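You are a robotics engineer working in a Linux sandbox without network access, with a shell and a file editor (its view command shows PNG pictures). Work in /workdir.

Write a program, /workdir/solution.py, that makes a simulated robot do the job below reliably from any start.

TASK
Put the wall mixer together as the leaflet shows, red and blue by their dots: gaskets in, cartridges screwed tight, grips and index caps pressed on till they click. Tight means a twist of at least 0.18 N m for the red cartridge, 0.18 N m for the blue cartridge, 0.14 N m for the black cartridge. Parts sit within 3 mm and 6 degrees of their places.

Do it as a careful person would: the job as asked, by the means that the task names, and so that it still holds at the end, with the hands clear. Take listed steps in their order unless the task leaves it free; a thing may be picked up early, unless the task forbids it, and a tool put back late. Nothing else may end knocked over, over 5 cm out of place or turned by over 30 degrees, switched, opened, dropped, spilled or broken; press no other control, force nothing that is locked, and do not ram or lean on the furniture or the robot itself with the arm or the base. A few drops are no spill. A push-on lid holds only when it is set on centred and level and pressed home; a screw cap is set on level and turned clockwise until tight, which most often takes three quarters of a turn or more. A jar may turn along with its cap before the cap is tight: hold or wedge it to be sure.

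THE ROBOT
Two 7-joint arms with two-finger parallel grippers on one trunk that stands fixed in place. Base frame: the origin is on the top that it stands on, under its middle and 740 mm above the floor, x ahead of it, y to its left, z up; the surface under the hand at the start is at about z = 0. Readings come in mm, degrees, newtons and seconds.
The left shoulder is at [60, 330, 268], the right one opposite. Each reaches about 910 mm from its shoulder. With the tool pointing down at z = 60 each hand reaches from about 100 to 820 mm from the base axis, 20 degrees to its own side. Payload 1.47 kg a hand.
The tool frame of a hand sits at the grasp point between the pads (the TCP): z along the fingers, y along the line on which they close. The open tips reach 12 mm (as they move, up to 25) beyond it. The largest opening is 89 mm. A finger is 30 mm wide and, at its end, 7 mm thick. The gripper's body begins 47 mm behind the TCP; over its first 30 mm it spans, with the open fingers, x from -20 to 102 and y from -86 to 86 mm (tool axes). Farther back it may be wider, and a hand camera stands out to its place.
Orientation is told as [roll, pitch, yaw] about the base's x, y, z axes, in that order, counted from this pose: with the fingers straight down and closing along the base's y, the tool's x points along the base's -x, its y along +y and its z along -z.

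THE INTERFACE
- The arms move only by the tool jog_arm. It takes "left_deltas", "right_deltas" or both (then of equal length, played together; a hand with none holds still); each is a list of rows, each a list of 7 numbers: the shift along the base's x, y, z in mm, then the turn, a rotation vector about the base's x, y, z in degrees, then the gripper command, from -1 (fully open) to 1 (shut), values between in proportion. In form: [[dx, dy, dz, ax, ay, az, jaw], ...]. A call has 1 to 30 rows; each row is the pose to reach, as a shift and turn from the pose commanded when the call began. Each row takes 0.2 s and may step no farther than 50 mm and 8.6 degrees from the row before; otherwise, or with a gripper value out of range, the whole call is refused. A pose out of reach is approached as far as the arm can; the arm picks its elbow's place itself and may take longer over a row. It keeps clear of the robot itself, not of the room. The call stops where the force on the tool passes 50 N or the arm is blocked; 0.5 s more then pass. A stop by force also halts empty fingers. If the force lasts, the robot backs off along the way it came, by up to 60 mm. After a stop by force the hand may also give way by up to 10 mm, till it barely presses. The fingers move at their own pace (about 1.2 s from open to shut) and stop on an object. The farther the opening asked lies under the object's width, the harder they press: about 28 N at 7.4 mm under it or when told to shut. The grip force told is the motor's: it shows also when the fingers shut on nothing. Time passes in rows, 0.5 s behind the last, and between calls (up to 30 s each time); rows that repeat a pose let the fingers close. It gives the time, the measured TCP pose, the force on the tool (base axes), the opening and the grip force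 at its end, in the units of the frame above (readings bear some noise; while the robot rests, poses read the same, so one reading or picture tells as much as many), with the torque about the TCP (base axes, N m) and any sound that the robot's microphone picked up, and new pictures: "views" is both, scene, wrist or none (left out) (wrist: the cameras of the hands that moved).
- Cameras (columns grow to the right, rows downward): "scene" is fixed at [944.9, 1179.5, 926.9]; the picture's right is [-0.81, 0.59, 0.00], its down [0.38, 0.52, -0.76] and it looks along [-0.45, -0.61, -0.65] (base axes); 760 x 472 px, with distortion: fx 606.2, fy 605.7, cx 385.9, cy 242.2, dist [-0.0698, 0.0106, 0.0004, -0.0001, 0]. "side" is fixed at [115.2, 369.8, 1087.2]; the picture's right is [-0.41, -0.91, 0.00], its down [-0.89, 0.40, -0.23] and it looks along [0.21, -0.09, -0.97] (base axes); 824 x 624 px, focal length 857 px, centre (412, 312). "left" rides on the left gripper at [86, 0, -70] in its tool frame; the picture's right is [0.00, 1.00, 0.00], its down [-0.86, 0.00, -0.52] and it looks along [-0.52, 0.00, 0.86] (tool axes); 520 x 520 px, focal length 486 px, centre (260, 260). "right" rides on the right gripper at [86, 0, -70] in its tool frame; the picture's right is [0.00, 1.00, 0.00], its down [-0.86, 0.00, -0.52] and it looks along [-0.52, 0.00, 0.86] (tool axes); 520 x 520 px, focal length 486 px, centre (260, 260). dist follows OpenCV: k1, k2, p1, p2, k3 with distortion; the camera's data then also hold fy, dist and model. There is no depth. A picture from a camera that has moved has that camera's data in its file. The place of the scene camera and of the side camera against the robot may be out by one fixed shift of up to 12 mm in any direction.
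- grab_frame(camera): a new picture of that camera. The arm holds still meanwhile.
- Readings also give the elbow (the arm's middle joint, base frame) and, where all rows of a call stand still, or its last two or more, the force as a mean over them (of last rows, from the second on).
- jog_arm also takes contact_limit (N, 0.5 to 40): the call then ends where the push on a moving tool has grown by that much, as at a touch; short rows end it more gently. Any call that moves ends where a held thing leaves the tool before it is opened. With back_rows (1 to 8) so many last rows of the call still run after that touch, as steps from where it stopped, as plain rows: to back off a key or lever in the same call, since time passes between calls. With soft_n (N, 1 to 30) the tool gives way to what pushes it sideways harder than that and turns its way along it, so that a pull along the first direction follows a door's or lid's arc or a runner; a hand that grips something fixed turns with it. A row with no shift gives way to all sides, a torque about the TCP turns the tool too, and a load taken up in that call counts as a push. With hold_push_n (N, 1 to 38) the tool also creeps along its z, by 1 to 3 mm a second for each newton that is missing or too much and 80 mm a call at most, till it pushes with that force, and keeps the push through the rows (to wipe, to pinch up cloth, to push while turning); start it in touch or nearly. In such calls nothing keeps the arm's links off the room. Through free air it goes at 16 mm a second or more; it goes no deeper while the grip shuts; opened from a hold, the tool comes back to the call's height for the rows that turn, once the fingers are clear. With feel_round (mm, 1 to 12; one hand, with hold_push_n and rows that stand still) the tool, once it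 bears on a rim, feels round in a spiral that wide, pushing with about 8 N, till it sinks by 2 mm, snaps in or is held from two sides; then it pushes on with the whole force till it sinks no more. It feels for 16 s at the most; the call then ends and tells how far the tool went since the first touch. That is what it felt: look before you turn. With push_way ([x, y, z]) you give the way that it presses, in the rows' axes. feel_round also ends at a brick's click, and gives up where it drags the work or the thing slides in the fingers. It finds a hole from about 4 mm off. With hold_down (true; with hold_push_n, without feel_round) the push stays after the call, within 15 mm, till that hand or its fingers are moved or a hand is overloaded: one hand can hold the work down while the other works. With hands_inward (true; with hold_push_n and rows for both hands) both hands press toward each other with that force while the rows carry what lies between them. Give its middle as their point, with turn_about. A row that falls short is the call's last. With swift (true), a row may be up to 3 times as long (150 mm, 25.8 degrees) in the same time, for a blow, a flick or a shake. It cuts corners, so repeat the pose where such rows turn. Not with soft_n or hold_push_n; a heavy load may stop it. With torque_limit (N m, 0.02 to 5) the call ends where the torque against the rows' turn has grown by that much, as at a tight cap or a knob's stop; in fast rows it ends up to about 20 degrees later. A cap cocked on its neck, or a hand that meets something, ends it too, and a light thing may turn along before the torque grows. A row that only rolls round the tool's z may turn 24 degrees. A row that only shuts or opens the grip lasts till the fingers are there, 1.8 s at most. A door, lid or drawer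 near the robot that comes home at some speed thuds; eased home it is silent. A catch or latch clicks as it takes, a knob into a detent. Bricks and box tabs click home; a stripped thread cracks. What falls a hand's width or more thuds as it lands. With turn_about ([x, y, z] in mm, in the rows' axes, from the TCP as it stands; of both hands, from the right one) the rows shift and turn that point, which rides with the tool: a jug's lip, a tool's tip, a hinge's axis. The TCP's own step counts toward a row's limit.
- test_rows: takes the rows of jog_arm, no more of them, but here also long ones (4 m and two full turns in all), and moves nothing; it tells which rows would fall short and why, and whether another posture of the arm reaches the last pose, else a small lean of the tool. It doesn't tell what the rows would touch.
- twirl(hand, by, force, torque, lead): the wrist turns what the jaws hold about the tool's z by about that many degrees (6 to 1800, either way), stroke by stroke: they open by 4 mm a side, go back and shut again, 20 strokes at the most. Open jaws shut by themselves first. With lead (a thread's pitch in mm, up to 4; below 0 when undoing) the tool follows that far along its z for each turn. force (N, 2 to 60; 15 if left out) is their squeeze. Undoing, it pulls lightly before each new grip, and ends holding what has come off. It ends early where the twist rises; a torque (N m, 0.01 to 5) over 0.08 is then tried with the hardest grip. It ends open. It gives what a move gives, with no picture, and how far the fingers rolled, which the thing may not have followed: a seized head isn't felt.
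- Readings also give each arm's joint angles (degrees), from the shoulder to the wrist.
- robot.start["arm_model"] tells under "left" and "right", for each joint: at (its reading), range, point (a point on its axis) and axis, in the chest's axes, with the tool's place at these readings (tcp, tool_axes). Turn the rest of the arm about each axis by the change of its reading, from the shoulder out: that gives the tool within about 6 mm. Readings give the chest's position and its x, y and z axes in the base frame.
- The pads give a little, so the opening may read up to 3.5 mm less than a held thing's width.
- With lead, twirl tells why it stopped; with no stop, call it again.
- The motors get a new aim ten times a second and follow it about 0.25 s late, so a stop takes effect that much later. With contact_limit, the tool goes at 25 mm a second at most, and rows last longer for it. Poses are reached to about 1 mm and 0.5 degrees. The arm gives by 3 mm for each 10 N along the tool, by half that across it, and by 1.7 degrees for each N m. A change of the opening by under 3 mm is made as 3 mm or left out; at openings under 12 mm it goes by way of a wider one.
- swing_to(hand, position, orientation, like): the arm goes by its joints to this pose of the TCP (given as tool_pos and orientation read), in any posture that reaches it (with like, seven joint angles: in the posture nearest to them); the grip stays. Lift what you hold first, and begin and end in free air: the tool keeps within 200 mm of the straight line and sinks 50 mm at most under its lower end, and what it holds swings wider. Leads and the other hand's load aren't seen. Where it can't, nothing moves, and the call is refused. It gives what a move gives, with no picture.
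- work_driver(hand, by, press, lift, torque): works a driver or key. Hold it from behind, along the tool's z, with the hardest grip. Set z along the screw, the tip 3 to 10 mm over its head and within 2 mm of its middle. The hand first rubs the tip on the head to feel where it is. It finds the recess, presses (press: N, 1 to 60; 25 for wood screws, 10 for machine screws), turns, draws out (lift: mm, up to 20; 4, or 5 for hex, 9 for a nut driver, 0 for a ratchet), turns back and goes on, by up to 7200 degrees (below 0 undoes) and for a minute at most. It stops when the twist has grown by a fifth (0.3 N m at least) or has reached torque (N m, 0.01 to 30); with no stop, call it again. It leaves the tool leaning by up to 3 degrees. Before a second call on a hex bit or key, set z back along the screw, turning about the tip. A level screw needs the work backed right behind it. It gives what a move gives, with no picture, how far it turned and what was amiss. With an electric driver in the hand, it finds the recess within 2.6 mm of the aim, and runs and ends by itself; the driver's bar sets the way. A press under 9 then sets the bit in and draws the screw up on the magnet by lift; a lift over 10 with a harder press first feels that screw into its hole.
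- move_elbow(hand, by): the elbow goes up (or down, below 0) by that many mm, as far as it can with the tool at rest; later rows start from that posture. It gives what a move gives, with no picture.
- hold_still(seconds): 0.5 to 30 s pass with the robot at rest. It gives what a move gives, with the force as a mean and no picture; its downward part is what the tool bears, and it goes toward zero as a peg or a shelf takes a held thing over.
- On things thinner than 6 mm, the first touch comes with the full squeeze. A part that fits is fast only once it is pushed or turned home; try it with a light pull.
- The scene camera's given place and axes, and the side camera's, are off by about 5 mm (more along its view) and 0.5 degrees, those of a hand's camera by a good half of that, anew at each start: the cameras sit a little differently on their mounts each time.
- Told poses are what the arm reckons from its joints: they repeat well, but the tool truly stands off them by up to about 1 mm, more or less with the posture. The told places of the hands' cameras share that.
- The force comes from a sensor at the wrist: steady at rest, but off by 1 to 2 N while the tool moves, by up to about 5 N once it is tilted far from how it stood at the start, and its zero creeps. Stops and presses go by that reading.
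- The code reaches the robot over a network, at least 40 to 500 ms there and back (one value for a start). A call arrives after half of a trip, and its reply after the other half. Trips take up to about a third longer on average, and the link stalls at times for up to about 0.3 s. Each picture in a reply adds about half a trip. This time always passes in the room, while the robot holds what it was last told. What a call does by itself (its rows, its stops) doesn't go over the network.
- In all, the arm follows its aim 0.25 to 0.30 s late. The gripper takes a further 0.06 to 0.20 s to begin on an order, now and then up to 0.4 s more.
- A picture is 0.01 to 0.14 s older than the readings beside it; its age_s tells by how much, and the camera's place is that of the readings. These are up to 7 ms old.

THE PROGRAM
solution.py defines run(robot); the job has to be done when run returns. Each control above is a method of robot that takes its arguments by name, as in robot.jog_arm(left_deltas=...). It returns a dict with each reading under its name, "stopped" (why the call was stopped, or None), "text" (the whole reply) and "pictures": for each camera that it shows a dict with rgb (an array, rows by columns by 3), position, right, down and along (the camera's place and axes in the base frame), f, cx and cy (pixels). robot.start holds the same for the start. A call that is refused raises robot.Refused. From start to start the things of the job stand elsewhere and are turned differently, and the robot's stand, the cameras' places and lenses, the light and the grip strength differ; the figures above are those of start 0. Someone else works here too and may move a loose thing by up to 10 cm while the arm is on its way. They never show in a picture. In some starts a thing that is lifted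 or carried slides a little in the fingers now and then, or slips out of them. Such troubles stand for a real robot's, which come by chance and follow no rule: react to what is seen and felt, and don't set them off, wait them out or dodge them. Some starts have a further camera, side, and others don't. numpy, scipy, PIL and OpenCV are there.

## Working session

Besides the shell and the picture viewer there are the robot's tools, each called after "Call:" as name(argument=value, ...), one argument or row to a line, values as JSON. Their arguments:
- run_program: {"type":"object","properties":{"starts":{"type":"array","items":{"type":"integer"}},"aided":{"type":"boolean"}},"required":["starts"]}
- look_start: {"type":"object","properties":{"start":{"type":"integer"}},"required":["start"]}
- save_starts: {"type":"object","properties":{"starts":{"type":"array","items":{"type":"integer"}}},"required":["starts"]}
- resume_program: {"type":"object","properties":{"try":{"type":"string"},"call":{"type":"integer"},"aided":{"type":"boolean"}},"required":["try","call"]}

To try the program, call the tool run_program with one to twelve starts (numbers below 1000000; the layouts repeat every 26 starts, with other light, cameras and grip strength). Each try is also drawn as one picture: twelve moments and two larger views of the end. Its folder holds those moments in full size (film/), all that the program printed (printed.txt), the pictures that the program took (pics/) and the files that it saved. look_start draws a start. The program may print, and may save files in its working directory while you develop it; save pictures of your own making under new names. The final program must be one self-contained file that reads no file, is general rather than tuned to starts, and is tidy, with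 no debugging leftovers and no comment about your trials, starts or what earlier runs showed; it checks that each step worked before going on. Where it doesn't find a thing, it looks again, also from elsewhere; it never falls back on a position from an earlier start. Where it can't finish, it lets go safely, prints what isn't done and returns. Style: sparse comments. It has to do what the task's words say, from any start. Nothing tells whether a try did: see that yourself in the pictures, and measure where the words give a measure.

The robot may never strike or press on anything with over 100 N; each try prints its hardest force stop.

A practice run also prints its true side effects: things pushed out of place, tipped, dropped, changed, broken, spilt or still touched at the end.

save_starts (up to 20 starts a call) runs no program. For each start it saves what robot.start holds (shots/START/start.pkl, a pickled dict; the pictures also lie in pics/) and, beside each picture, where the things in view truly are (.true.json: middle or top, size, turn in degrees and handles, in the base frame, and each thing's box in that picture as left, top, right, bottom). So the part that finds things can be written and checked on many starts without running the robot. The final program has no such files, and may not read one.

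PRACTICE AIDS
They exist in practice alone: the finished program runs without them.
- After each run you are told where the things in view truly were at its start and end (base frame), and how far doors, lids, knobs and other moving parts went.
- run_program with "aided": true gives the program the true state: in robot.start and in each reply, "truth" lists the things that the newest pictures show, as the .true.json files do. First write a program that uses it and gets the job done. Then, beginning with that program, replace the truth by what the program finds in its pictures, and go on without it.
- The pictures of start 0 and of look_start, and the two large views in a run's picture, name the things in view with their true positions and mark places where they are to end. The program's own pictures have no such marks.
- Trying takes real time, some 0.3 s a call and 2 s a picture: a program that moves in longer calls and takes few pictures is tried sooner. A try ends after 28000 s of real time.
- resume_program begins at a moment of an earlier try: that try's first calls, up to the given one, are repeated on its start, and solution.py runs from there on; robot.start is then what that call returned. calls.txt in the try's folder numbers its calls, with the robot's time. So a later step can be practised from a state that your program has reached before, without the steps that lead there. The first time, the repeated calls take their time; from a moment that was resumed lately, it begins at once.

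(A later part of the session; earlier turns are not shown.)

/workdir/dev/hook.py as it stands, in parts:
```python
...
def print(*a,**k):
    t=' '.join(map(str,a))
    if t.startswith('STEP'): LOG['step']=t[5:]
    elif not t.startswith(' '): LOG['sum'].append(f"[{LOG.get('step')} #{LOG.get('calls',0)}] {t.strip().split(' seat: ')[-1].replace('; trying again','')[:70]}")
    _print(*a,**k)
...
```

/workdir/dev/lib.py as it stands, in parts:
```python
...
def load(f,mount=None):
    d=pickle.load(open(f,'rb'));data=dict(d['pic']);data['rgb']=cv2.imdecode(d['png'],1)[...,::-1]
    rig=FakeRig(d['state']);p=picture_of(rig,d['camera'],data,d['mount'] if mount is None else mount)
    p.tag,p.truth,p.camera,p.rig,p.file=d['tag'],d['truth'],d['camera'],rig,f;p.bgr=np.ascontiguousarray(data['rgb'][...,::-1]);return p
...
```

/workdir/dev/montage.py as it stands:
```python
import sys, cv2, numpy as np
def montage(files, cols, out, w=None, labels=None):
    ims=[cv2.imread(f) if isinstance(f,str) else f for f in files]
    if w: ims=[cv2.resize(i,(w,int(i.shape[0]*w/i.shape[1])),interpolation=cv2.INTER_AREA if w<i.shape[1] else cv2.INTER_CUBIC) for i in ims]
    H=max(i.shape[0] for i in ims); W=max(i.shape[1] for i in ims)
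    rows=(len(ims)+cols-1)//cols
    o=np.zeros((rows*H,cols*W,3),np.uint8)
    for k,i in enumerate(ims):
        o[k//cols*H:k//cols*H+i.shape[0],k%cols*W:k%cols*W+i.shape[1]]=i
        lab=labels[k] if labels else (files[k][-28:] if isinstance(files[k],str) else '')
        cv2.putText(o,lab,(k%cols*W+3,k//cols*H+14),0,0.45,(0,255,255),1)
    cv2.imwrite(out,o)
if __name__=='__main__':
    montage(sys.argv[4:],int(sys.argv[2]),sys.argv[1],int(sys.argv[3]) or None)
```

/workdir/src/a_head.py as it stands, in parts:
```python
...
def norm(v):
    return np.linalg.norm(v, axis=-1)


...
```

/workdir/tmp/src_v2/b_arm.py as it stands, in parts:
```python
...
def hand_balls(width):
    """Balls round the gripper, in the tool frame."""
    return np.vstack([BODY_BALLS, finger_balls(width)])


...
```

```bash
cd /workdir && cat src/e_picture.py src/f_mixer.py
```

```text
# Pictures

PLAIN, RED, BLUE, BRASS, FIBRE, BRIGHT, BLACK, DARK, HOLLOW, WOOD, TINT = range(11)


def ramp(values, low, high):
    return np.clip((values - low) / (high - low), 0, 1)


def classify(tone):
    """How well each pixel fits each kind of surface."""
    u, v, light = tone.transpose(2, 0, 1)
    red = ramp(u - 0.3 * v, 0.36, 0.56)
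    blue = ramp(v, -0.34, -0.52)
    brass = ramp(v - 0.8 * u, 0.22, 0.4)
    fibre = ramp(u - 0.5 * v, 0.13, 0.22) * ramp(u, 0.7, 0.5)
    grey = ramp(u, -0.07, -0.14) * (1 - blue)
    plain = 1 - np.max([red, blue, brass, fibre, grey], 0)
    wood = ramp(v - 1.3 * u, 0.03, 0.1) * ramp(light, -0.1, 0.15) * plain
    tint = np.maximum(ramp(u - 0.3 * v, 0.12, 0.3), ramp(v, -0.26, -0.42))
    dark = ramp(light, -0.1, -0.5)
    return np.dstack([plain, red, blue, brass, fibre, grey * ramp(light, -0.3, 0.1), grey * ramp(light, 0.4, 0),
                      dark, np.maximum(grey, dark), wood, tint])


def edge_field(image, faint):
    """The direction of the edges as doubled angles; faint edges count less."""
    dx, dy = [cv2.Sobel(np.float32(image), -1, *order, scale=1 / 8) for order in ((1, 0), (0, 1))]
    field = np.dstack([(dx * dx - dy * dy).sum(2), (2 * dx * dy).sum(2)])
    return field / (norm(field)[..., None] + faint ** 2)


class Picture:
    """A picture with its camera's geometry; colours are told as log ratios to the table's colour."""

    def __init__(self, data, mount=np.zeros(6)):
        self.told = (np.array(data["position"], float),
                     Rotation.from_matrix(np.array([data["right"], data["down"], data["along"]]).T).as_matrix())
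        self.focal = np.array([data["f"], data.get("fy", data["f"])])
        self.middle = np.array([data["cx"], data["cy"]]) - 0.5
        self.k1, self.k2 = data.get("dist", (0, 0))[:2]
        self.remount(mount)
        self.rgb = cv2.GaussianBlur(np.asarray(data["rgb"], np.float32), (0, 0), 0.8)
        self.shown, self.robot, self.cluttered = np.ones(self.rgb.shape[:2], np.uint8), [], False
        r, g, b = np.log(self.rgb + 4).transpose(2, 0, 1)
        tone = np.dstack([r - g, g - b, (r + g + b) / 3])
        sample, brown = tone[::4, ::4].reshape(-1, 3), np.array([0.28, 0.34, 4.3])
        for span in (0.15, 0.1, 0.08, 0.06, 0.06):
            near = (np.abs(sample - brown) < [span, 1.3 * span, 0.6]).all(1)
            if near.sum() > 200:
                brown = np.median(sample[near], 0)
        self.brown, self.tone = brown, tone - brown.astype(np.float32)
        self.classes = classify(self.tone)

    def remount(self, mount):
        p, R = self.told
        self.p, self.R = p + R @ mount[:3], R @ Rotation.from_rotvec(mount[3:], degrees=True).as_matrix()
        return self

    def stretch(self, n):
        r2 = np.minimum((n * n).sum(-1, keepdims=True), 2)
        return 1 + self.k1 * r2 + self.k2 * r2 * r2

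    def project(self, points):
        q = (points - self.p) @ self.R
        n = q[..., :2] / np.maximum(q[..., 2:], 1)
        return n * self.stretch(n) * self.focal + self.middle

    def rays(self, pixels):
        n = bent = (pixels - self.middle) / self.focal
        for _ in range(4):
            n = bent / self.stretch(n)
        return unit(np.concatenate([n, np.ones(n.shape[:-1] + (1,))], -1) @ self.R.T)

    def on_level(self, pixels, z):
        rays = self.rays(pixels)
        return self.p + rays * (z - self.p[2]) / np.minimum(rays[..., 2:], -1e-3)

    def scale(self, point):
        """Pixels to the millimetre at this point."""
        return self.focal[0] / np.maximum((point - self.p) @ self.R[:, 2], 1)

    def read(self, image, points, outside=0.0):
        """The image's values where these points show."""
        u, v = np.moveaxis(np.rint(self.project(points)).astype(int), -1, 0)
        rows, columns = self.shown.shape
        i, j = np.clip(v, 0, rows - 1), np.clip(u, 0, columns - 1)
        shows = (i == v) & (j == u) & (self.shown[i, j] > 0)
        return np.where(shows[..., None] if image.ndim == 3 else shows, image[i, j], outside)

    def edges(self, points, tangents, reach, sides=None):
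        """Seeks edges across an outline, between the surfaces at its two sides; gives pixels, normals and merits."""
        pixels = self.project(points)
        normals = unit(self.project(points + 0.2 * tangents) - pixels) @ [[0, 1], [-1, 0]]
        steps, each = np.arange(-int(2 * reach) - 4, int(2 * reach) + 5) / 2, np.arange(len(points))
        line = np.float32(pixels[:, None] + steps[:, None] * normals[:, None])
        rgb = cv2.remap(self.rgb, line, None, cv2.INTER_LINEAR, borderMode=cv2.BORDER_REPLICATE)
        slope = norm(rgb[:, 5:-1] - rgb[:, 1:-5])
        before, here, after = slope[:, :-2], slope[:, 1:-1], slope[:, 2:]
        merit = np.sqrt(here / (norm(rgb[:, 4:-4]) + 25)) * (here >= before) * (here >= after)
        shown = cv2.remap(self.shown, line, None, cv2.INTER_NEAREST)
        merit *= shown[:, 8:] * shown[:, :-8] * self.read(self.shown, points)[:, None]
        if sides is not None:
            u, v = np.clip(np.rint(line).astype(int), 0, np.array(self.shown.shape[::-1]) - 1).transpose(2, 0, 1)
            leaning = self.classes[v, u, sides[1][:, None]] - self.classes[v, u, sides[0][:, None]]
            merit *= np.clip(leaning[:, 8:] - leaning[:, :-8], 0.05, 1)
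        best = each, np.argmax(merit * (1 - 0.4 * (steps[4:-4] / reach) ** 2), 1)
        shifts = steps[4:-4] + 0.25 * np.clip((before - after) / np.minimum(before - 2 * here + after, -1e-6), -1, 1)
        return pixels + shifts[best][:, None] * normals, normals, merit[best]

    def without(self, solids=(), cluttered=False):
        """This picture with the robot and the solids blanked out; cluttered if more than the table lies behind the parts."""
        picture = copy.copy(self)
        picture.shown, picture.cluttered = np.ones_like(self.shown), cluttered
        for corners in self.robot + [(grid(*np.outer(half + 1, [-1, 1]))[:, None] + radius * ring(12)).reshape(-1, 3) @ R.T + centre
                                     for centre, R, half, radius, _ in solids]:
            cloud = np.linspace(corners[:, None], corners[::len(corners) // 9 + 1], 12).reshape(-1, 3)
            cloud = cloud[(cloud - self.p) @ self.R[:, 2] > 10]
            if len(cloud):
                cv2.fillConvexPoly(picture.shown, cv2.convexHull(np.int32(self.project(cloud))), 0)
        return picture

    def table(self):
        u, v, light = cv2.GaussianBlur(self.tone, (0, 0), 1.2).transpose(2, 0, 1)
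        return (np.abs(u) < 0.09) & (np.abs(v - 1.3 * u) < 0.09) & (np.abs(light + 0.15) < 0.6) & (self.shown > 0)

    def table_points(self):
        """Points on the rim of the table's surface as far as it shows."""
        mask = cv2.morphologyEx(np.uint8(cv2.blur(np.float32(self.table()), (7, 7)) > 0.7), cv2.MORPH_OPEN, np.ones((9, 9)))
        rims = [c[:, 0] for c in cv2.findContours(mask, cv2.RETR_EXTERNAL, cv2.CHAIN_APPROX_SIMPLE)[0]
                if cv2.contourArea(c) > 1500]
        patches = [self.on_level(rim, 0) for rim in rims]
        return np.vstack([np.zeros((0, 3))] + [p for p in patches if norm(p - [300, 0, 0]).min() < 700])

    def spots(self, surface, diameter, z, least=0.15):
        """Places at height z where a patch of this surface, or else of anything but table, stands out."""
        size = max(3, int(diameter * self.scale(self.on_level(self.middle, z)))) // 2 * 2 + 1
        share = np.float32(self.classes[..., surface] if surface else ~self.table()) * self.shown
        contrast = cv2.blur(share, (size, size)) - cv2.blur(share, (2 * size + 1, 2 * size + 1))
        contrast = cv2.GaussianBlur(contrast, (0, 0), size / 6)
        rows, columns = np.nonzero((contrast == maximum_filter(contrast, size)) & (contrast > least))
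        return self.on_level(np.c_[columns, rows][np.argsort(-contrast[rows, columns])[:10]], z)


def picture_of(rig, camera, data, mount=np.zeros(6)):
    """Makes a Picture that knows where the robot stood."""
    picture = Picture(data, mount)
    sphere = unit(grid([-1, 0, 1], [-1, 0, 1], [-1, 0, 1]))
    for hand in HANDS:
        width, (p, R) = rig.width(hand), rig.pose(hand)
        (centres,), radii, link = rig.arms[hand].balls(rig.joints(hand)[None], hand_balls(width))
        apart = (link < 6) | (hand != camera)
        picture.robot += [centre + (radius + 9) * sphere for centre, radius in zip(centres[apart], radii[apart])]
        for side in (-1, 1) if hand == camera else ():
            for finger in (grid([-16, 16], [-0.7, 8], [-50, 1]), grid([-10, 10], [0, 16], [-50, -9])):
                picture.robot.append((finger + [0, width / 2, tip(width)]) * [1, side, 1] @ R.T + p)
    return picture

# The mixer

PLATE_TOP = 15.0
DOTS = np.array([[-78, -43.5, PLATE_TOP], [78, -43.5, PLATE_TOP]])
SCREWS = grid([-128, 128], [-51.5, 51.5], [PLATE_TOP])
SEAT_X = {"red": -78.0, "black": 0.0, "blue": 78.0}


class Place:
    """Where a thing stands on the table."""

    def __init__(self, x, y, yaw):
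        self.p, self.yaw, self.R = np.array([x, y, 0.0]), yaw, turn(Z, yaw)

    def at(self, points):
        return np.asarray(points, float) @ self.R.T + self.p

    def covers(self, point, half):
        return bool((np.abs((point - self.p) @ self.R)[:2] < half).all())


class Mixer(Place):
    """The mixer's plate, with the spout along -y; sense is 1 where the blue dot lies towards +x, else -1."""

    def __init__(self, x, y, yaw, sense=1):
        super().__init__(x, y, yaw)
        self.sense = sense

    def seat(self, colour, z):
        return self.at([self.sense * SEAT_X[colour], 8.5, z])

    def solids(self):
        pipes = [([-102, 8.5, 58], [102, 8.5, 58], 19), ([0, 54, 58], [0, -45, 58], 12),
                 ([0, -40, 59], [0, -78, 78], 12), ([0, -70, 77], [0, -111, 77], 13)]
        pipes += [([x, 8.5, low], [x, 8.5, high], radius) for x in SEAT_X.values()
                  for low, high, radius in ((15 if x else 40, 88, 21), (88, 96, 16), (15, 24, 31)) if x or high > 24]
        return [box(self.at([0, 0, 7.5]), self.R, [278, 125, PLATE_TOP], 2)] + [
            cylinder(a, unit(b - a), radius, norm(b - a), 2) for (a, b), radius in ((self.at(p[:2]), p[2]) for p in pipes)]


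def find_mixer(picture):
    """The plate by its red and blue dot, or None."""
    dots = [picture.spots(paint, 16, PLATE_TOP) for paint in (RED, BLUE)]
    white = picture.classes[..., BRIGHT]
    front = grid([-115, -100, -56, -40, 40, 56, 100, 115], [-56, -45, -34], [PLATE_TOP])
    beyond = grid([-110, -80, -50, 50, 80, 110], [-85], [PLATE_TOP])
    best, found = 0.45, None
    for red, blue, sense in itertools.product(*dots, (1, -1)):
        if abs(norm(blue - red) - 156) < 9:
            yaw = heading(sense * (blue - red))
            mixer = Mixer(*((red + blue) / 2 - turn(Z, yaw) @ DOTS.mean(0))[:2], yaw, sense)
            score = picture.read(white, mixer.at(front), 0.5).mean() - picture.read(white, mixer.at(beyond), 0.3).mean()
            if score > best:
                best, found = score, mixer
    return found


def find_mark(picture, guess, radius, reach):
    """The pixel of a dot or screw on the plate near the guessed place, or None."""
    spokes, light = ring(24), picture.tone[..., 2]
    places = guess + grid(*[np.arange(-reach, reach + 0.1, 0.7)] * 2, [0])
    step = (picture.read(light, places[:, None] + (radius + 1.6) * spokes, -9)
            - picture.read(light, places[:, None] + (radius - 1.2) * spokes, 9))
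    score = np.percentile(step, 15, axis=1) + 0.2 * step.mean(1)
    if score.max() < 0.15:
        return None
    place = places[np.argmax(score)]
    for _ in range(3):
        pixels, _, strength = picture.edges(place + radius * spokes, np.cross(Z, spokes), 2.5)
        off = ((picture.on_level(pixels, guess[2]) - place) * spokes).sum(1) - radius
        terms = np.c_[spokes[:, :2], np.ones(len(spokes))]
        fit = least_squares(lambda x: (terms @ x - off) * (strength > 0), np.zeros(3), loss="cauchy", f_scale=0.15)
        place = place + at_height(fit.x, 0)
    good = np.mean((np.abs(fit.fun) < 0.35) & (strength > 0)) > 0.8 and abs(fit.x[2]) < 0.6
    return picture.project(place) if good else None


def calibrate(pictures, mixer, doubt):
    """Refines the hand camera's mount, and the mixer's place within about doubt mm, on the dots and screws."""
    def moved(x):
        return Mixer(*(mixer.p[:2] + x[6:8]), mixer.yaw + x[8], mixer.sense)

    def misses(x):
        errors = [picture.remount(x[:6]).project(moved(x).at(point)) - pixel for picture, point, pixel in seen]
        return np.r_[np.ravel(errors) / 0.4, x / [3, 3, 4, 0.5, 0.5, 0.5, doubt, doubt, doubt / 4]]

    marks, x = [(point, 8.9) for point in DOTS] + [(point, 3.9) for point in SCREWS], np.zeros(9)
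    for reach in (8, 2.1):
        seen = [(picture, point, find_mark(picture, moved(x).at(point), radius, reach))
                for picture in [p.remount(x[:6]).without() for p in pictures] for point, radius in marks]
        seen = [s for s in seen if s[2] is not None]
        x = least_squares(misses, x, loss="soft_l1").x
    return x[:6], moved(x), len(seen)
```

```bash
cd /workdir && cat src/f_parts.py; cat dev/t_plan.py; cat dev/lib.py
```

```text
# Parts

CHROME, GLOSS, PAINT = (BRIGHT, PLAIN), (BLACK, DARK), None
# Outlines from the foot up: height, radius and the surface that leads there. A surface that mirrors
# looks different where it shows the ceiling and where it shows the table.
OUTLINES = {
    "gasket": [(0, 12.5, FIBRE), (0, 15.8, FIBRE), (4, 15.8, FIBRE), (4, 12.5, FIBRE), (0, 12.5, FIBRE)],
    "cartridge": [(0, 0, BRASS), (0, 6.8, BRASS), (2, 8.8, BRASS), (14, 8.8, BRASS), (14, 15, BRASS), (16, 15, BRASS),
                  (27.2, 13.6, BRASS), (27.2, 8.9, BRASS), (39, 8.9, PAINT), (40, 8, PAINT), (40, 3.9, PAINT),
                  (51.8, 3.8, BRASS), (52, 0, BRASS)],
    "sleeve": [(0, 0, HOLLOW), (0, 18, HOLLOW), (0, 20.4, CHROME), (29, 19.6, CHROME), (31, 9.8, CHROME), (31, 0, DARK)],
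    "grip": [(0, 0, DARK), (0, 4, DARK), (0, 22.5, CHROME), (6, 22.5, TINT), (22, 21.9, CHROME), (24, 6.1, CHROME),
             (30, 6.1, BRIGHT), (30, 0, BRIGHT)],
    "diverter grip": [(0, 0, GLOSS), (0, 17, GLOSS), (26.5, 16.5, GLOSS), (28, 0, GLOSS)],
    "cap": [(0, 0, PAINT), (0, 10.5, PAINT), (8, 10.5, PAINT), (10, 9, PAINT), (10.5, 0, PAINT)],
}
PAINTS = {"red": RED, "blue": BLUE, "black": BLACK, "": PLAIN}
# Height and radius of the hole that tells the two ends of a part apart.
BORES = {"sleeve": (31, 9.8), "diverter grip": (0, 4), "cap": (0, 6.5)}
LYING = turn(Z, np.arange(0, 360, 20)) @ turn(Y, 100) @ Z
RESTING = np.vstack([Z, -Z, ring(18)])
TUMBLED = np.vstack([RESTING] + [turn(Z, np.arange(0, 360, step)) @ turn(Y, 90 + side * slope) @ Z
                                 for slope, step in ((22, 24), (45, 30), (68, 60)) for side in (-1, 1)])
GUESSED, SEEN, EXAMINED = range(3)
Sighting = collections.namedtuple("Sighting", "score centre axis")


class Part:
    """A round part: its look, and where its centre and axis are thought to be."""

    def __init__(self, form, colour=""):
        self.form, self.colour, self.name = form, colour, f"{colour} {form}".strip()
        heights, self.radii = np.array([row[:2] for row in OUTLINES[form]], float).T
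        self.length, self.radius = heights.max(), self.radii.max()
        self.heights = heights - self.length / 2 + 0.01 * np.arange(len(heights))
        self.surfaces = np.array([np.broadcast_to(PAINTS[colour] if row[2] is PAINT else row[2], 2)
                                  for row in OUTLINES[form][1:]])
        self.surface = {"gasket": FIBRE, "cartridge": BRASS, "sleeve": BRIGHT, "grip": BRIGHT}.get(form, PAINTS[colour])
        self.centre, self.axis, self.redness = None, Z, 0.0
        self.trust, self.missed, self.fitted = GUESSED, [], None

    def foot(self):
        return self.centre - self.axis * self.length / 2

    def upright(self):
        return bool(self.axis[2] > 0.995)

    def solids(self):
        pieces = [(0, 14, 9), (14, 28, 15), (28, 52, 9)] if self.form == "cartridge" else [(0, self.length, self.radius)]
        return [cylinder(self.foot() + low * self.axis, self.axis, r, high - low, 1.5) for low, high, r in pieces]

    def depth_below(self, axis):
        """How far the part reaches below its centre."""
        return np.max(self.radii * norm(axis[..., None, :2]) - self.heights * axis[..., 2:], -1)

    def shows(self, picture, centre):
        return picture.read(picture.shown, centre + self.radius * ring(12)).mean() > 0.55

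    def cast(self, centre, axis, eye, targets):
        """The surfaces that the eye sees along its rays through the targets, and how far behind these they lie."""
        frame, h, r = frame_along(axis), self.heights[:, None], self.radii[:, None]
        o, d = (targets - centre) @ frame, unit(targets - eye) @ frame
        rise = np.diff(h, axis=0)
        slope = np.diff(r, axis=0) / rise
        ro, rd = r[:-1] + slope * (o[:, 2] - h[:-1]), slope * d[:, 2]
        a, b, c = [(i[:, :2] * j[:, :2]).sum(1) - k for i, j, k in ((d, d, rd * rd), (o, d, ro * rd), (o, o, ro * ro))]
        with np.errstate(invalid="ignore", divide="ignore"):
            t = (np.multiply.outer([-1, 1], np.sqrt(b * b - a * c)) - b) / a
            t = np.where(np.abs((o[:, 2] + t * d[:, 2] - h[:-1]) / rise - 0.5) <= 0.5, t, 999).min(0)
        piece, depth = t.argmin(0), t.min(0)
        normal = unit(np.c_[unit((o + depth[:, None] * d)[:, :2]), -slope[piece]])
        downward = (d - 2 * normal * (d * normal).sum(1, keepdims=True)) @ frame[2] < 0.1
        return np.where(depth < 999, self.surfaces[piece, 1 * downward], PLAIN), depth

    def outline(self, centre, axis, picture):
        """Points on the edges that show, with their tangents and the surfaces at their two sides."""
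        eye = picture.p
        spokes, side = ring(48) @ frame_along(axis).T, unit(np.cross(axis, centre - eye))
        points = [centre + h * axis + r * spokes[::1 if r > 9.5 else 2] for h, r in zip(self.heights, self.radii) if r]
        tangents = [np.cross(axis, rim - centre) for rim in points]
        for i in np.flatnonzero(np.diff(self.heights) > 5):
            h = np.arange(self.heights[i] + 1.5, self.heights[i + 1] - 1, 1.5)[:, None]
            r = np.interp(h, self.heights[i:i + 2], self.radii[i:i + 2])
            points += [centre + h * axis + r * side, centre + h * axis - r * side]
            tangents.append(np.tile(axis, (2 * len(h), 1)))
        points, tangents = np.vstack(points), unit(np.vstack(tangents))
        across = np.cross(unit(points - eye), tangents)
        (first, a), (second, b) = [self.cast(centre, axis, eye, points + s * unit(across)) for s in (-0.15, 0.15)]
        keep = ((first != second) | picture.cluttered & (np.abs(a - b) > 99)) & (np.minimum(a, b) > -3) & (norm(across) > 0.3)
        return points[keep], tangents[keep], None if picture.cluttered else (first[keep], second[keep])

    def match(self, picture, guess, axes, reach, level=None):
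        """The best Sighting near the guess with one of these axes, resting on the level if one is given."""
        view = frame_along(unit(guess - picture.p))
        half = int(np.hypot(self.heights, self.radii).max()) + 6

        def plane(n):
            return guess + grid(*[np.arange(-n, n + 1)] * 2, [0]).reshape(2 * n + 1, -1, 3) @ view.T

        shown, classes, rgb = [np.float32(picture.read(image, plane(half + reach))) for image in (picture.shown, picture.classes, picture.rgb)]
        field = edge_field(np.log(rgb + 4), 0.06) * cv2.erode(shown, np.ones((3, 3)))[..., None]

        def share(image, template, least):
            size = norm(np.atleast_3d(template))
            seen = np.maximum(cv2.matchTemplate(shown, size, cv2.TM_CCORR), least * size.sum() + 1e-3)
            return np.clip(cv2.matchTemplate(image, template, cv2.TM_CCORR) / seen, 0.01, 1)

        best = Sighting(0.0, guess, axes[0])
        for axis in axes:
            labels, depth = [a.reshape(2 * half + 1, -1) for a in self.cast(guess, axis, picture.p, plane(half).reshape(-1, 3))]
            masks = {label: np.float32(labels == label) for label in np.unique(labels) if label != PLAIN}
            if picture.cluttered:
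                score = share(field, edge_field(np.dstack([depth < 999, labels > 0, *masks.values()]), 0.5), 0.7)
            else:
                away = cv2.distanceTransform(np.uint8(labels == PLAIN), cv2.DIST_L2, 3)
                score = share(classes[..., PLAIN], np.float32((away > 1) & (away < 5)), 0.5)
            for label, mask in masks.items():
                score = score * share(classes[..., label], mask, 0.6) ** min(1, mask.sum() / 150, 1 - picture.cluttered / 2)
            i, j = np.unravel_index(np.argmax(score), score.shape)
            if score[i, j] > best.score:
                centre = guess + view @ [i - reach, j - reach, 0]
                if level is not None:
                    centre = picture.on_level(picture.project(centre), level + self.depth_below(axis))
                best = Sighting(float(score[i, j]), centre, axis)
        return best

    def fit(self, pictures, pose_of, spread):
        """Fits the edges of the part, posed by pose_of(x); the score is the share of them that is found."""
        x = np.zeros(len(spread))
        for reach in (3, 2, 1.2, 1.2):
            centre, axis = pose_of(x)
            found = []
            for picture in pictures:
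                points, tangents, sides = self.outline(centre, axis, picture)
                scale, shown = picture.scale(centre), picture.read(picture.shown, points) > 0
                pixels, normals, merit = picture.edges(points, tangents, max(1.5, reach * scale), sides)
                found.append((picture, points[shown] - centre, pixels[shown], normals[shown] / scale, merit[shown]))
            weight = ramp(np.concatenate([f[4] for f in found]), 0.03, 0.2)

            def misses(x):
                moved, leaning = pose_of(x)
                R = Rotation.from_rotvec(np.cross(axis, leaning)).as_matrix()
                return np.concatenate([((picture.project(moved + points @ R.T) - pixels) * normals).sum(1)
                                       for picture, points, pixels, normals, _ in found])

            x = least_squares(lambda x: np.r_[weight * misses(x), 0.3 * x / spread], x, loss="cauchy", f_scale=reach / 4).x
        agree = (np.abs(misses(x)) < max(0.6, 1.1 / scale)) & (weight > 0.3)
        return Sighting(float(agree.sum() / max(len(weight), 20)), *pose_of(x))

    def fit_resting(self, pictures, sighting, level):
        """Fits the part as it stands or lies on this level."""
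        lying = abs(sighting.axis[2]) < 0.999

        def pose_of(x):
            axis = sighting.axis
            if lying:
                axis = turn(Z, x[2]) @ turn(unit(np.cross(Z, axis)), x[3]) @ axis
            return at_height(sighting.centre[:2] + x[:2], level + self.depth_below(axis)), axis

        return self.fit(pictures, pose_of, np.array([20, 20, 40, 10][:4 if lying else 2]))

    def fit_freely(self, pictures, sighting):
        frame = frame_along(sighting.axis)
        return self.fit(pictures, lambda x: (sighting.centre + x[:3], unit(frame @ [x[3], x[4], 57])), np.array([20, 20, 4, 15, 15]))

    def bore_evidence(self, pictures, centre, axis):
        """Above zero where the bore shows at the end that this axis puts it, below zero where it is missing."""
        height, radius = BORES[self.form]
        middle, spokes = centre + (height - self.length / 2) * axis, ring(32) @ frame_along(axis).T
        points, total = middle + radius * spokes, 0.0
        for picture in pictures:
            facing = unit(middle - centre) @ unit(picture.p - middle)
            if facing > 0.25 and picture.read(picture.shown, points).mean() > 0.8:
                u, v = unit(picture.project(points + np.cross(axis, spokes)) - picture.project(points)).T
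                shifts = grid(*[np.arange(-2, 2.1, 0.4)] * 2, [0]) @ picture.R.T
                field = picture.read(edge_field(np.log(picture.rgb + 4), 0.1 / picture.scale(middle)), points + shifts[:, None])
                total += facing * ((field * np.c_[v * v - u * u, -2 * u * v]).sum(2).mean(1).max() - 0.58)
        return total

    def right_end_up(self, pictures, centre, axis):
        if self.form in BORES:
            return max((axis, -axis), key=lambda way: self.bore_evidence(pictures, centre, way))
        return -axis if self.form == "gasket" and axis[2] < 0 else axis

    def make_out(self, pictures, guess):
        """The best Sighting in any pose near the guess, from several close pictures."""
        def likeness(sighting):
            usual = self.form != "cap" or not 0.2 < abs(sighting.axis[2]) < 0.98
            return (1 if usual else 0.8) * np.mean([self.match(picture, sighting.centre, [sighting.axis], 2).score for picture in pictures])

        def crossing(axis):
            matches = [self.match(picture, guess, [axis], 16) for picture in pictures]
            planes = [(m.score * frame_along(unit(m.centre - p.p))[:, :2].T, m.centre) for m, p in zip(matches, pictures)]
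            planes.append((0.03 * Z[None], guess))
            centre = np.linalg.lstsq(np.vstack([n for n, _ in planes]), np.concatenate([n @ p for n, p in planes]), None)[0]
            return Sighting(sum(m.score for m in matches), centre, axis)

        tries = [crossing(axis) for axis in TUMBLED]
        tries = tries[:2] + sorted(sorted(tries[2:], key=lambda s: s.score)[-24:], key=likeness)[-5:]
        fits = [self.fit_freely(pictures, self.fit_freely(pictures, s)) for s in tries]
        return max((s._replace(score=s.score * likeness(s)) for s in fits), key=lambda s: s.score)

    def settle(self, pictures, sighting, level):
        """Refines the sighting, if it fits a part that rests on this level."""
        axis = np.sign(sighting.axis[2]) * Z if norm(sighting.axis[:2]) * self.radius < 1.9 else sighting.axis
        if sighting.centre[2] - self.depth_below(axis) < level + 3.5:
            return self.fit_resting(pictures, sighting._replace(axis=axis), level)
        return sighting

    def band_redness(self, picture):
        """Above zero where the grip's band shows red, below zero where it shows blue."""
        points = self.foot() + 3 * self.axis + self.radius * ring(36) @ frame_along(self.axis).T
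        classes = picture.read(picture.classes, points[self.cast(self.centre, self.axis, picture.p, points)[0] == TINT])
        return float(np.sum(classes[:, RED] - classes[:, BLUE]))

    def spots(self, picture, surface=None):
        return picture.spots(surface, 1.85 * self.radius, min(15, self.length / 2), 0.1)

    def sightings(self, pictures, block):
        """Where the pictures show such a part, standing or lying."""
        found = []
        for picture in pictures:
            tries = [(spot, axes, 14, 0.0) for spot in self.spots(picture, self.surface)
                     for axes in ([Z], LYING)[:1 + (self.form == "cartridge")]]
            holders = {"gasket": PEGS, "cartridge": HOLES}.get(self.form, ()) if block else ()
            tries += [(block.at(p) + self.length / 2 * Z, [Z], 5, p[2]) for p in holders]
            for guess, axes, reach, level in tries:
                if not self.shows(picture, guess) or (block and not level and block.covers(guess, [85, 49])):
                    continue
                first = self.match(picture, guess, axes, reach, level)
                if first.score > 0.2 and all(norm(first.centre - s.centre) > 5 or first.axis @ s.axis < 0.9 for s in found):
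                    views = [p for p in pictures if p is picture or self.shows(p, first.centre)]
                    fitted = self.fit_resting(views, first, level)
                    looks = np.mean([self.match(p, fitted.centre, [fitted.axis], 2).score for p in views])
                    found.append(fitted._replace(score=looks * fitted.score))
        return found
from lib import *
for n in map(int,sys.argv[1:]):
    T=surveyed(n);A=Assembly(T);print('LAYOUT',n,T.hands[0],[[h[0] for h in T.hands if any(A.seat_stances(h,T.parts[-1],c))] for c in SEAT_X],'bare',T.bare.sum())
    for p in T.parts:
        if p.centre is None: print('  ',p.name,'not seen');continue
        t=time.time();plan=next(A.plans(p),None)
        if not plan or plan[1].cost>(45 if p.upright() else 115) or plan[1].hand!=T.hands[0]: print('  ',p.name,p.centre.round(),plan and describe(p,plan),'%.1fs'%(time.time()-t))
import glob,pickle,sys,time,json,os
from montage import montage
for _f in sorted(glob.glob('/workdir/src/*.py')): exec(compile(open(_f).read(),_f,'exec'))
np.set_printoptions(precision=2,suppress=True,linewidth=170)
class Fake:
    class Refused(Exception): pass
    def __init__(s,n): s.start=pickle.load(open(f'/workdir/shots/{n}/start.pkl','rb'))
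class FakeRig(Rig):
    def __init__(s,state):
        s.now=state
        if not hasattr(FakeRig,'A'): FakeRig.A=Rig(Fake(0)).arms
        s.arms=FakeRig.A;s.space=Space(s.arms.values())
def load(f,mount=None):
    d=pickle.load(open(f,'rb'));data=dict(d['pic']);data['rgb']=cv2.imdecode(d['png'],1)[...,::-1]
    rig=FakeRig(d['state']);p=picture_of(rig,d['camera'],data,d['mount'] if mount is None else mount)
    p.tag,p.truth,p.camera,p.rig,p.file=d['tag'],d['truth'],d['camera'],rig,f;p.bgr=np.ascontiguousarray(data['rgb'][...,::-1]);return p
def tagof(f): return pickle.load(open(f,'rb'))['tag']
def dataset(tags=None,dirs=None):
    C=pickle.load(open('/workdir/tmp/cal.pkl','rb'))
    for d,(mount,m,cam) in C.items():
        if dirs and not any(d.endswith(str(x)) for x in dirs): continue
        for f in sorted(glob.glob('/workdir/'+d+'/x_*.pkl'))[4:]:
            t=tagof(f)
            if tags is None or tags(t):
                p=load(f,mount);p.mixer=Mixer(*m);p.name=d[-2:]+'/'+f[-6:-4];yield p
def part_of(name):
    w=name.split()
    if 'gasket' in name: return Part('gasket')
    if 'sleeve' in name: return Part('sleeve')
    if name.endswith('cartridge'): return Part('cartridge',w[0])
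    if 'banded' in name: return Part('grip',w[0])
    if 'diverter' in name: return Part('diverter grip','black')
    if 'cap' in name: return Part('cap',w[0])
def true_pose(t):
    a=turn(Z,t['yaw'])@turn(Y,t['tilt'])@Z
    return np.array(t['centre'],float),a
def overlay(p,part,s,half=90,zoom=3):
    c=np.int32(p.project(s.centre));im=cv2.copyMakeBorder(p.bgr,half,half,half,half,0)
    c=np.clip(c,0,519);im=im[c[1]:c[1]+2*half,c[0]:c[0]+2*half];im=cv2.resize(np.uint8(np.clip(im*1.4,0,255)),None,fx=zoom,fy=zoom,interpolation=cv2.INTER_CUBIC)
    T=lambda px:tuple(np.int32((px-c+half+.5)*zoom))
    for q in p.project(part.outline(s.centre,s.axis,p)[0]): cv2.circle(im,T(q),1,(0,255,0),-1)
    return im
def table_from(truth,mixer,rig):
    T=Table.__new__(Table);T.rig,T.mixer,T.block,T.parts=rig,mixer,None,[];S=rig.space.solids;S['mixer']=mixer.solids()
    for t in truth:
        pl=Place(*t['centre'][:2],t['yaw'])
        if 'leaflet' in t['name']: S['leaflet']=leaflet_solids(pl)
        elif 'block' in t['name']: T.block=pl;S['block']=block_solids(pl)
        elif 'elbow' in t['name']: S['clutter']=[cylinder(pl.p,Z,65,50,8)]
        else: p=part_of(t['name']);p.t=t;T.parts.append(p);T.put(p,*true_pose(t))
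    return T
RUNS={0:'022_start0',**{n:f'026_start{n}' for n in range(1,9)},**{n:f'027_start{n}' for n in range(9,16)}}
def surveyed(n,run=None):
    """the Table as explore leaves it, from recorded pictures"""
    f=f'/workdir/tmp/survey_{run or n}.pkl'
    rig=Rig(Fake(n%26 if n%26<16 else 0));T=Table(rig,[Part(form, colour if form in ("cartridge", "diverter grip", "cap") else "") for form, colour in STEPS])
    if not os.path.exists(f):
        fs=sorted(glob.glob(f'/workdir/runs/{run or RUNS[n]}/x_*.pkl'))[:22]
        D=[pickle.load(open(x,'rb')) for x in fs];last=next(d for d in D if np.any(d['mount']))
        T.mixer=Mixer(*last['mixer']);S=rig.space.solids;S['mixer']=T.mixer.solids()
        rim=load(fs[0]).without().table_points()
        pics=[load(x,last['mount']) for x,d in zip(fs,D) if d['tag']=='sweep'][:8]
        S['leaflet']=leaflet_solids(find_leaflet(T.cleared(pics),T.mixer));T.take_stock(pics)
        pickle.dump((last['mixer'],rim,S['leaflet'],(*T.block.p[:2],T.block.yaw),T.bare,[(p.centre,p.axis,p.redness) for p in T.parts]),open(f,'wb'))
    m,rim,leaf,block,T.bare,parts=pickle.load(open(f,'rb'));S=rig.space.solids
    T.mixer=Mixer(*m);T.block=Place(*block);S.update(mixer=T.mixer.solids(),leaflet=leaf,block=block_solids(T.block));rig.fence_in(rim,T.mixer)
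    for p,(c,a,r) in zip(T.parts,parts):
        if c is not None: T.put(p,c,a);p.redness=r
    T.share_out(T.mixer.p, T.mixer.at(grid([-450, -225, 0, 225, 450], [-200, 100], [350])))
    return T
def goto(rig,hand,q,width=None):
    (p,),(R,)=rig.arms[hand].tool(rig.arms[hand].links(np.array([q])))
    rig.now.update({hand+'_joint angles':q,hand+'_tool_pos':p,hand+'_orientation':Rotation.from_matrix(R@DOWN).as_euler('xyz',degrees=True)});rig.aim[hand]=p,R
    if width: rig.now[hand+'_grip_width']=width
NAMES={id(FIT):'fit',id(STAND):'stand',id(LAY):'lay',id(FREE):'free',id(MOVE):'move'}
def describe(part,plan):
    pu,s,g=plan
    return f"{s.hand[0]} {NAMES[id(pu)]} p/b {np.degrees(np.arcsin(g.R[2,:2])).round()} tilt {g.tilt} held {((part.centre-g.P)@g.R).round()} w {g.width:.0f}+{g.opening-g.width:.0f} cost {s.cost:.0f} q {s.q.round().astype(int)}"
```

```bash
cd /workdir && cat dev/e17.py; ls dev tmp | head -120; cat > dev/t_probe.py <<'E'
from lib import *
D=pickle.load(open('/workdir/runs/030_start1/probe.pkl','rb'))
print(type(D),len(D));print(D[0])
E
./py dev/t_probe.py
```

```text
def run(robot):
    import re,pickle
    rig=Rig(robot);out=[];rng=np.random.default_rng(0)
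    for h in HANDS: rig.jog(h,at_height(rig.aim[h][0],420))
    rig.space.floor=280
    rig.choose_rest('right',np.array([[300,0,300.]]));rig.park('right')
    rig.space.floor=100
    for h,name,c,bearing,start,n in (('left','other',[60,-330,0],50,[230,-130,300],30),('left','pole',[0,0,0],30,[220,110,300],12)):
      c=np.array(c,float)
      for yaw in (0,180):
        R=pointing(np.array([bearing+yaw]));s=rig.go_first(rig.postures(h,np.array([start],float),R,np.zeros(1),rig.shape(h)))
        for op in (89,50,0):
          rig.jaws(h,op)
          for k in range(n):
            b=bearing+rng.uniform(-25,25);u=turn(Z,b)@X;z=rng.uniform(15,110)
            R=pointing(b+yaw+rng.uniform(-65,65),rng.uniform(15,70)*(-1 if yaw else 1))@turn(X,rng.uniform(-30,30)*(k%2))
            p,R0=rig.aim[h];w=rotvec(R@R0.T);j=1-2*op/OPEN;p0,p1=c+u*200+z*Z,c+u*20+z*Z
            t=robot.test_rows(**{h+'_deltas':[[*(at_height(p0,p[2]-80)-p),*w,j],[*(p0-p),*w,j],[*(p1-p),*w,j]]})['text']
            m=re.search(r"short: row 3 \(row 3: the arm would meet (the robot's body|the other arm); short by ([0-9.]+) mm and 0.0",t)
            if m: out.append((name,op,p1+u*float(m[2])-c,R,m[1]))
    pickle.dump(out,open('probe.pkl','wb'));print(len(out))
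dev:
arm.py
cal.py
crop.py
drops.py
e1.py
e10.py
e11.py
e12.py
e13.py
e14.py
e15.py
e16.py
e17.py
e2.py
e3.py
e4.py
e5.py
e6.py
e7.py
e8.py
e9.py
ed.py
gask.py
holds.py
hook.py
layout.py
lib.py
mixdraw.py
mixpics.py
mont.py
montage.py
near.py
pics.py
show
swings.py
t_block.py
t_close.py
t_cls.py
t_plan.py
t_seat.py
t_stray.py
t_survey.py
t_things.py
t_tumble.py
track.py
vis0.py
xlib.py

tmp:
a.py
a.txt
b.py
b.txt
cal.pkl
cal0.pkl
drops.pkl
elb.py
m.png
m1.py
m2.png
m2.py
o.txt
o1.txt
prof.py
src_v1
src_v2
stats.pkl
stats.py
survey_0.pkl
survey_1.pkl
survey_10.pkl
survey_11.pkl
survey_12.pkl
survey_13.pkl
survey_14.pkl
survey_15.pkl
survey_2.pkl
survey_3.pkl
survey_4.pkl
survey_5.pkl
survey_6.pkl
survey_7.pkl
survey_8.pkl
survey_9.pkl
t.py
things.pkl
zoom.py
<class 'list'> 219
('other', 89, array([ 73.28, 112.19,  40.63]), array([[-0.96,  0.05, -0.27],
       [ 0.05,  1.  ,  0.01],
       [ 0.27,  0.  , -0.96]]), "the robot's body")
```

Call:
look_start(
  start=1,
)

```text
time_s: 0.0
left_tool_pos: [461.6, -32.4, 313.9]
left_orientation: [0.0, 0.0, 0.0]
left_ft_force: [0.0, 0.0, 0.0]
left_torque: [0.0, 0.0, 0.0]
left_grip_width: 88.9
left_gripper_force: 0.1
left_joint angles: [30.9, 12.7, 12.9, 87.4, -2.9, 80.2, -136.0]
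left_elbow: [152.1, 261.1, 543.0]
right_tool_pos: [550.2, -329.7, 313.2]
right_orientation: [0.2, -0.1, 0.0]
right_ft_force: [0.0, 0.0, 0.0]
right_torque: [0.0, 0.0, 0.0]
right_grip_width: 88.9
right_gripper_force: 0.0
right_joint angles: [106.7, -41.8, -79.1, 97.8, -40.8, 91.2, -149.9]
right_elbow: [162.9, -495.0, 492.9]
chest position: [0.1, -0.1, 268.0]
chest axes: [[1.0, 0.0, 0.0], [0.0, 1.0, 0.0], [0.0, 0.0, 1.0]]
pictures: runs/031_start1/pics/000_scene.png, runs/031_start1/pics/000_right.png, runs/031_start1/pics/000_left.png, runs/031_start1/pics/000_side.png
```

View /workdir/runs/031_start1/pics/000_scene.png

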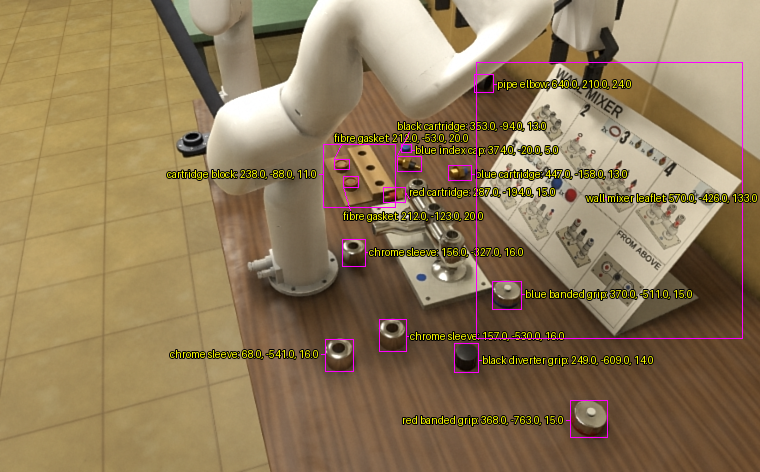

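```bash
cd /workdir && cat > dev/t_probe.py <<'E'
from lib import *
D=[d for d in pickle.load(open('/workdir/runs/030_start1/probe.pkl','rb')) if d[0]=='other']
out=[]
for name,op,p,R,why in D:
    b=hand_balls(op);c=b[:,:3]@R.T+p
    g=norm(c-[13.4,0,64])-b[:,3];k=g.argmin()
    ax=norm(c[:,:2])-b[:,3]
    out.append((g.min(),k,c[k,2],ax.min(),ax.argmin(),c[ax.argmin(),2],op,why[:9]))
for o in sorted(out): print(np.round(o[:7],0),o[7])
E
./py dev/t_probe.py | awk 'NR%2==0'
```

```text
[ 68.  41.  76.  77.  14. 136.  50.] the robot
[69. 16. 71. 70. 16. 71.  0.] the robot
[70. 16. 57. 72. 16. 57.  0.] the robot
[70. 29. 54. 72. 29. 54. 50.] the robot
[ 70.  19.  68.  69.  14. 184.  89.] the other
[71. 19. 70. 73. 19. 70. 89.] the robot
[71. 16. 99. 76. 16. 99. 89.] the robot
[71. 19. 71. 77. 19. 71. 89.] the robot
[71. 16. 97. 74. 16. 97. 89.] the robot
[71. 16. 59. 78. 16. 59.  0.] the robot
[72. 29. 56. 80. 29. 56.  0.] the robot
[72.  5. 73. 76.  5. 73.  0.] the robot
[72. 19. 58. 79. 19. 58. 89.] the robot
[72. 32. 52. 75. 19. 52.  0.] the robot
[72. 19. 47. 72. 19. 47. 50.] the robot
[72. 29. 96. 75. 29. 96. 89.] the robot
[72. 29. 67. 85. 29. 67.  0.] the robot
[72. 16. 71. 84. 16. 71.  0.] the robot
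[72. 16. 61. 83. 16. 61.  0.] the robot
[73. 19. 76. 78. 19. 76. 89.] the robot
[73. 16. 60. 82. 16. 60.  0.] the robot
[73. 32. 68. 78. 19. 68. 89.] the robot
[73. 16. 69. 82. 16. 69.  0.] the robot
[73. 34. 65. 76. 32. 68.  0.] the robot
[73. 20. 52. 72. 16. 46.  0.] the robot
[73. 29. 83. 78. 29. 83.  0.] the robot
[ 73.  40.  84.  78.  41. 107.  89.] the robot
[73. 16. 26. 67. 16. 26.  0.] the robot
[73. 16. 65. 86. 16. 65. 50.] the robot
[73. 19. 74. 84. 19. 74.  0.] the robot
[73. 16. 23. 70. 16. 23. 89.] the robot
[74. 19. 85. 77. 19. 85.  0.] the robot
[ 74.  32.  73.  77.  14. 193.   0.] the robot
[74. 29. 93. 79. 29. 93.  0.] the robot
[74. 16. 99. 78. 16. 99. 89.] the robot
[74. 16. 45. 82. 16. 45.  0.] the robot
[74. 16. 80. 81. 16. 80. 89.] the robot
[74. 29. 80. 83. 29. 80. 50.] the robot
[ 74.  31. 101.  70.  32. 106.  50.] the robot
[74. 16. 96. 79. 16. 96. 50.] the robot
[74. 18. 90. 72. 19. 97. 50.] the robot
[75. 16. 93. 75. 16. 93. 50.] the robot
[75. 16. 83. 81. 16. 83. 50.] the robot
[75. 32. 94. 74. 32. 94. 50.] the robot
[75. 16. 48. 82. 29. 48. 89.] the robot
[ 75.  22.  44.  69.  14. 146.  89.] the robot
[75. 16. 43. 81. 16. 43. 50.] the robot
[75. 16. 85. 84. 16. 85. 89.] the robot
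[75. 19. 42. 81. 19. 42. 50.] the robot
[75. 19. 82. 80. 19. 82. 89.] the robot
[ 75.  31.  96.  76.  32. 102.  50.] the robot
[ 75.  29.  89.  76.  32. 110.  89.] the robot
[76. 22. 36. 77. 21. 28.  0.] the robot
[ 76.  40.  91.  67.   5. 121.   0.] the robot
[76. 29. 32. 76. 29. 32. 50.] the robot
[76. 16. 43. 84. 16. 43. 50.] the robot
[ 76.  16.  92.  75.  28. 151.  50.] the robot
[ 76.  30.  84.  68.  19. 103.  89.] the robot
[76. 16. 92. 84. 16. 92. 50.] the robot
[ 76.  16.  41.  84.   9. 154.  89.] the robot
[76. 16. 90. 83. 16. 90. 50.] the robot
[77. 29. 31. 80. 29. 31. 50.] the robot
[78. 16. 38. 86. 16. 38. 50.] the robot
[78. 32. 36. 84. 32. 36. 89.] the robot
[ 80.  32.  16.  68.  14. 144.   0.] the robot
[ 81.  19.  34.  66.  14. 161.  50.] the robot
[ 82.  16.  84.  73.   9. 201.   0.] the other
[ 82.  18. 103.  79.  19. 109.  89.] the robot
[ 83.  22.  56.  64.  14. 170.   0.] the other
[ 85.  32.  14.  67.  14. 143.  50.] the robot
[ 88.  32.  87.  67.  14. 209.   0.] the robot
[ 90.  14. 140.  63.  14. 140.   0.] the robot
[ 92.  32.  49.  63.  14. 173.   0.] the robot
[ 94.  14. 141.  66.  14. 141.  89.] the robot
[ 95.  27.  83.  88.  14. 162.  89.] the other
[ 96.  14. 147.  72.  14. 147.  50.] the robot
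[ 97.  14. 150.  70.  14. 150.   0.] the robot
[102.  32.  92.  66.  14. 215.  89.] the other
[111.  19.  63.  71.  14. 189.   0.] the other
[142.  41. 108. 134.  41. 108.  50.] the robot
```

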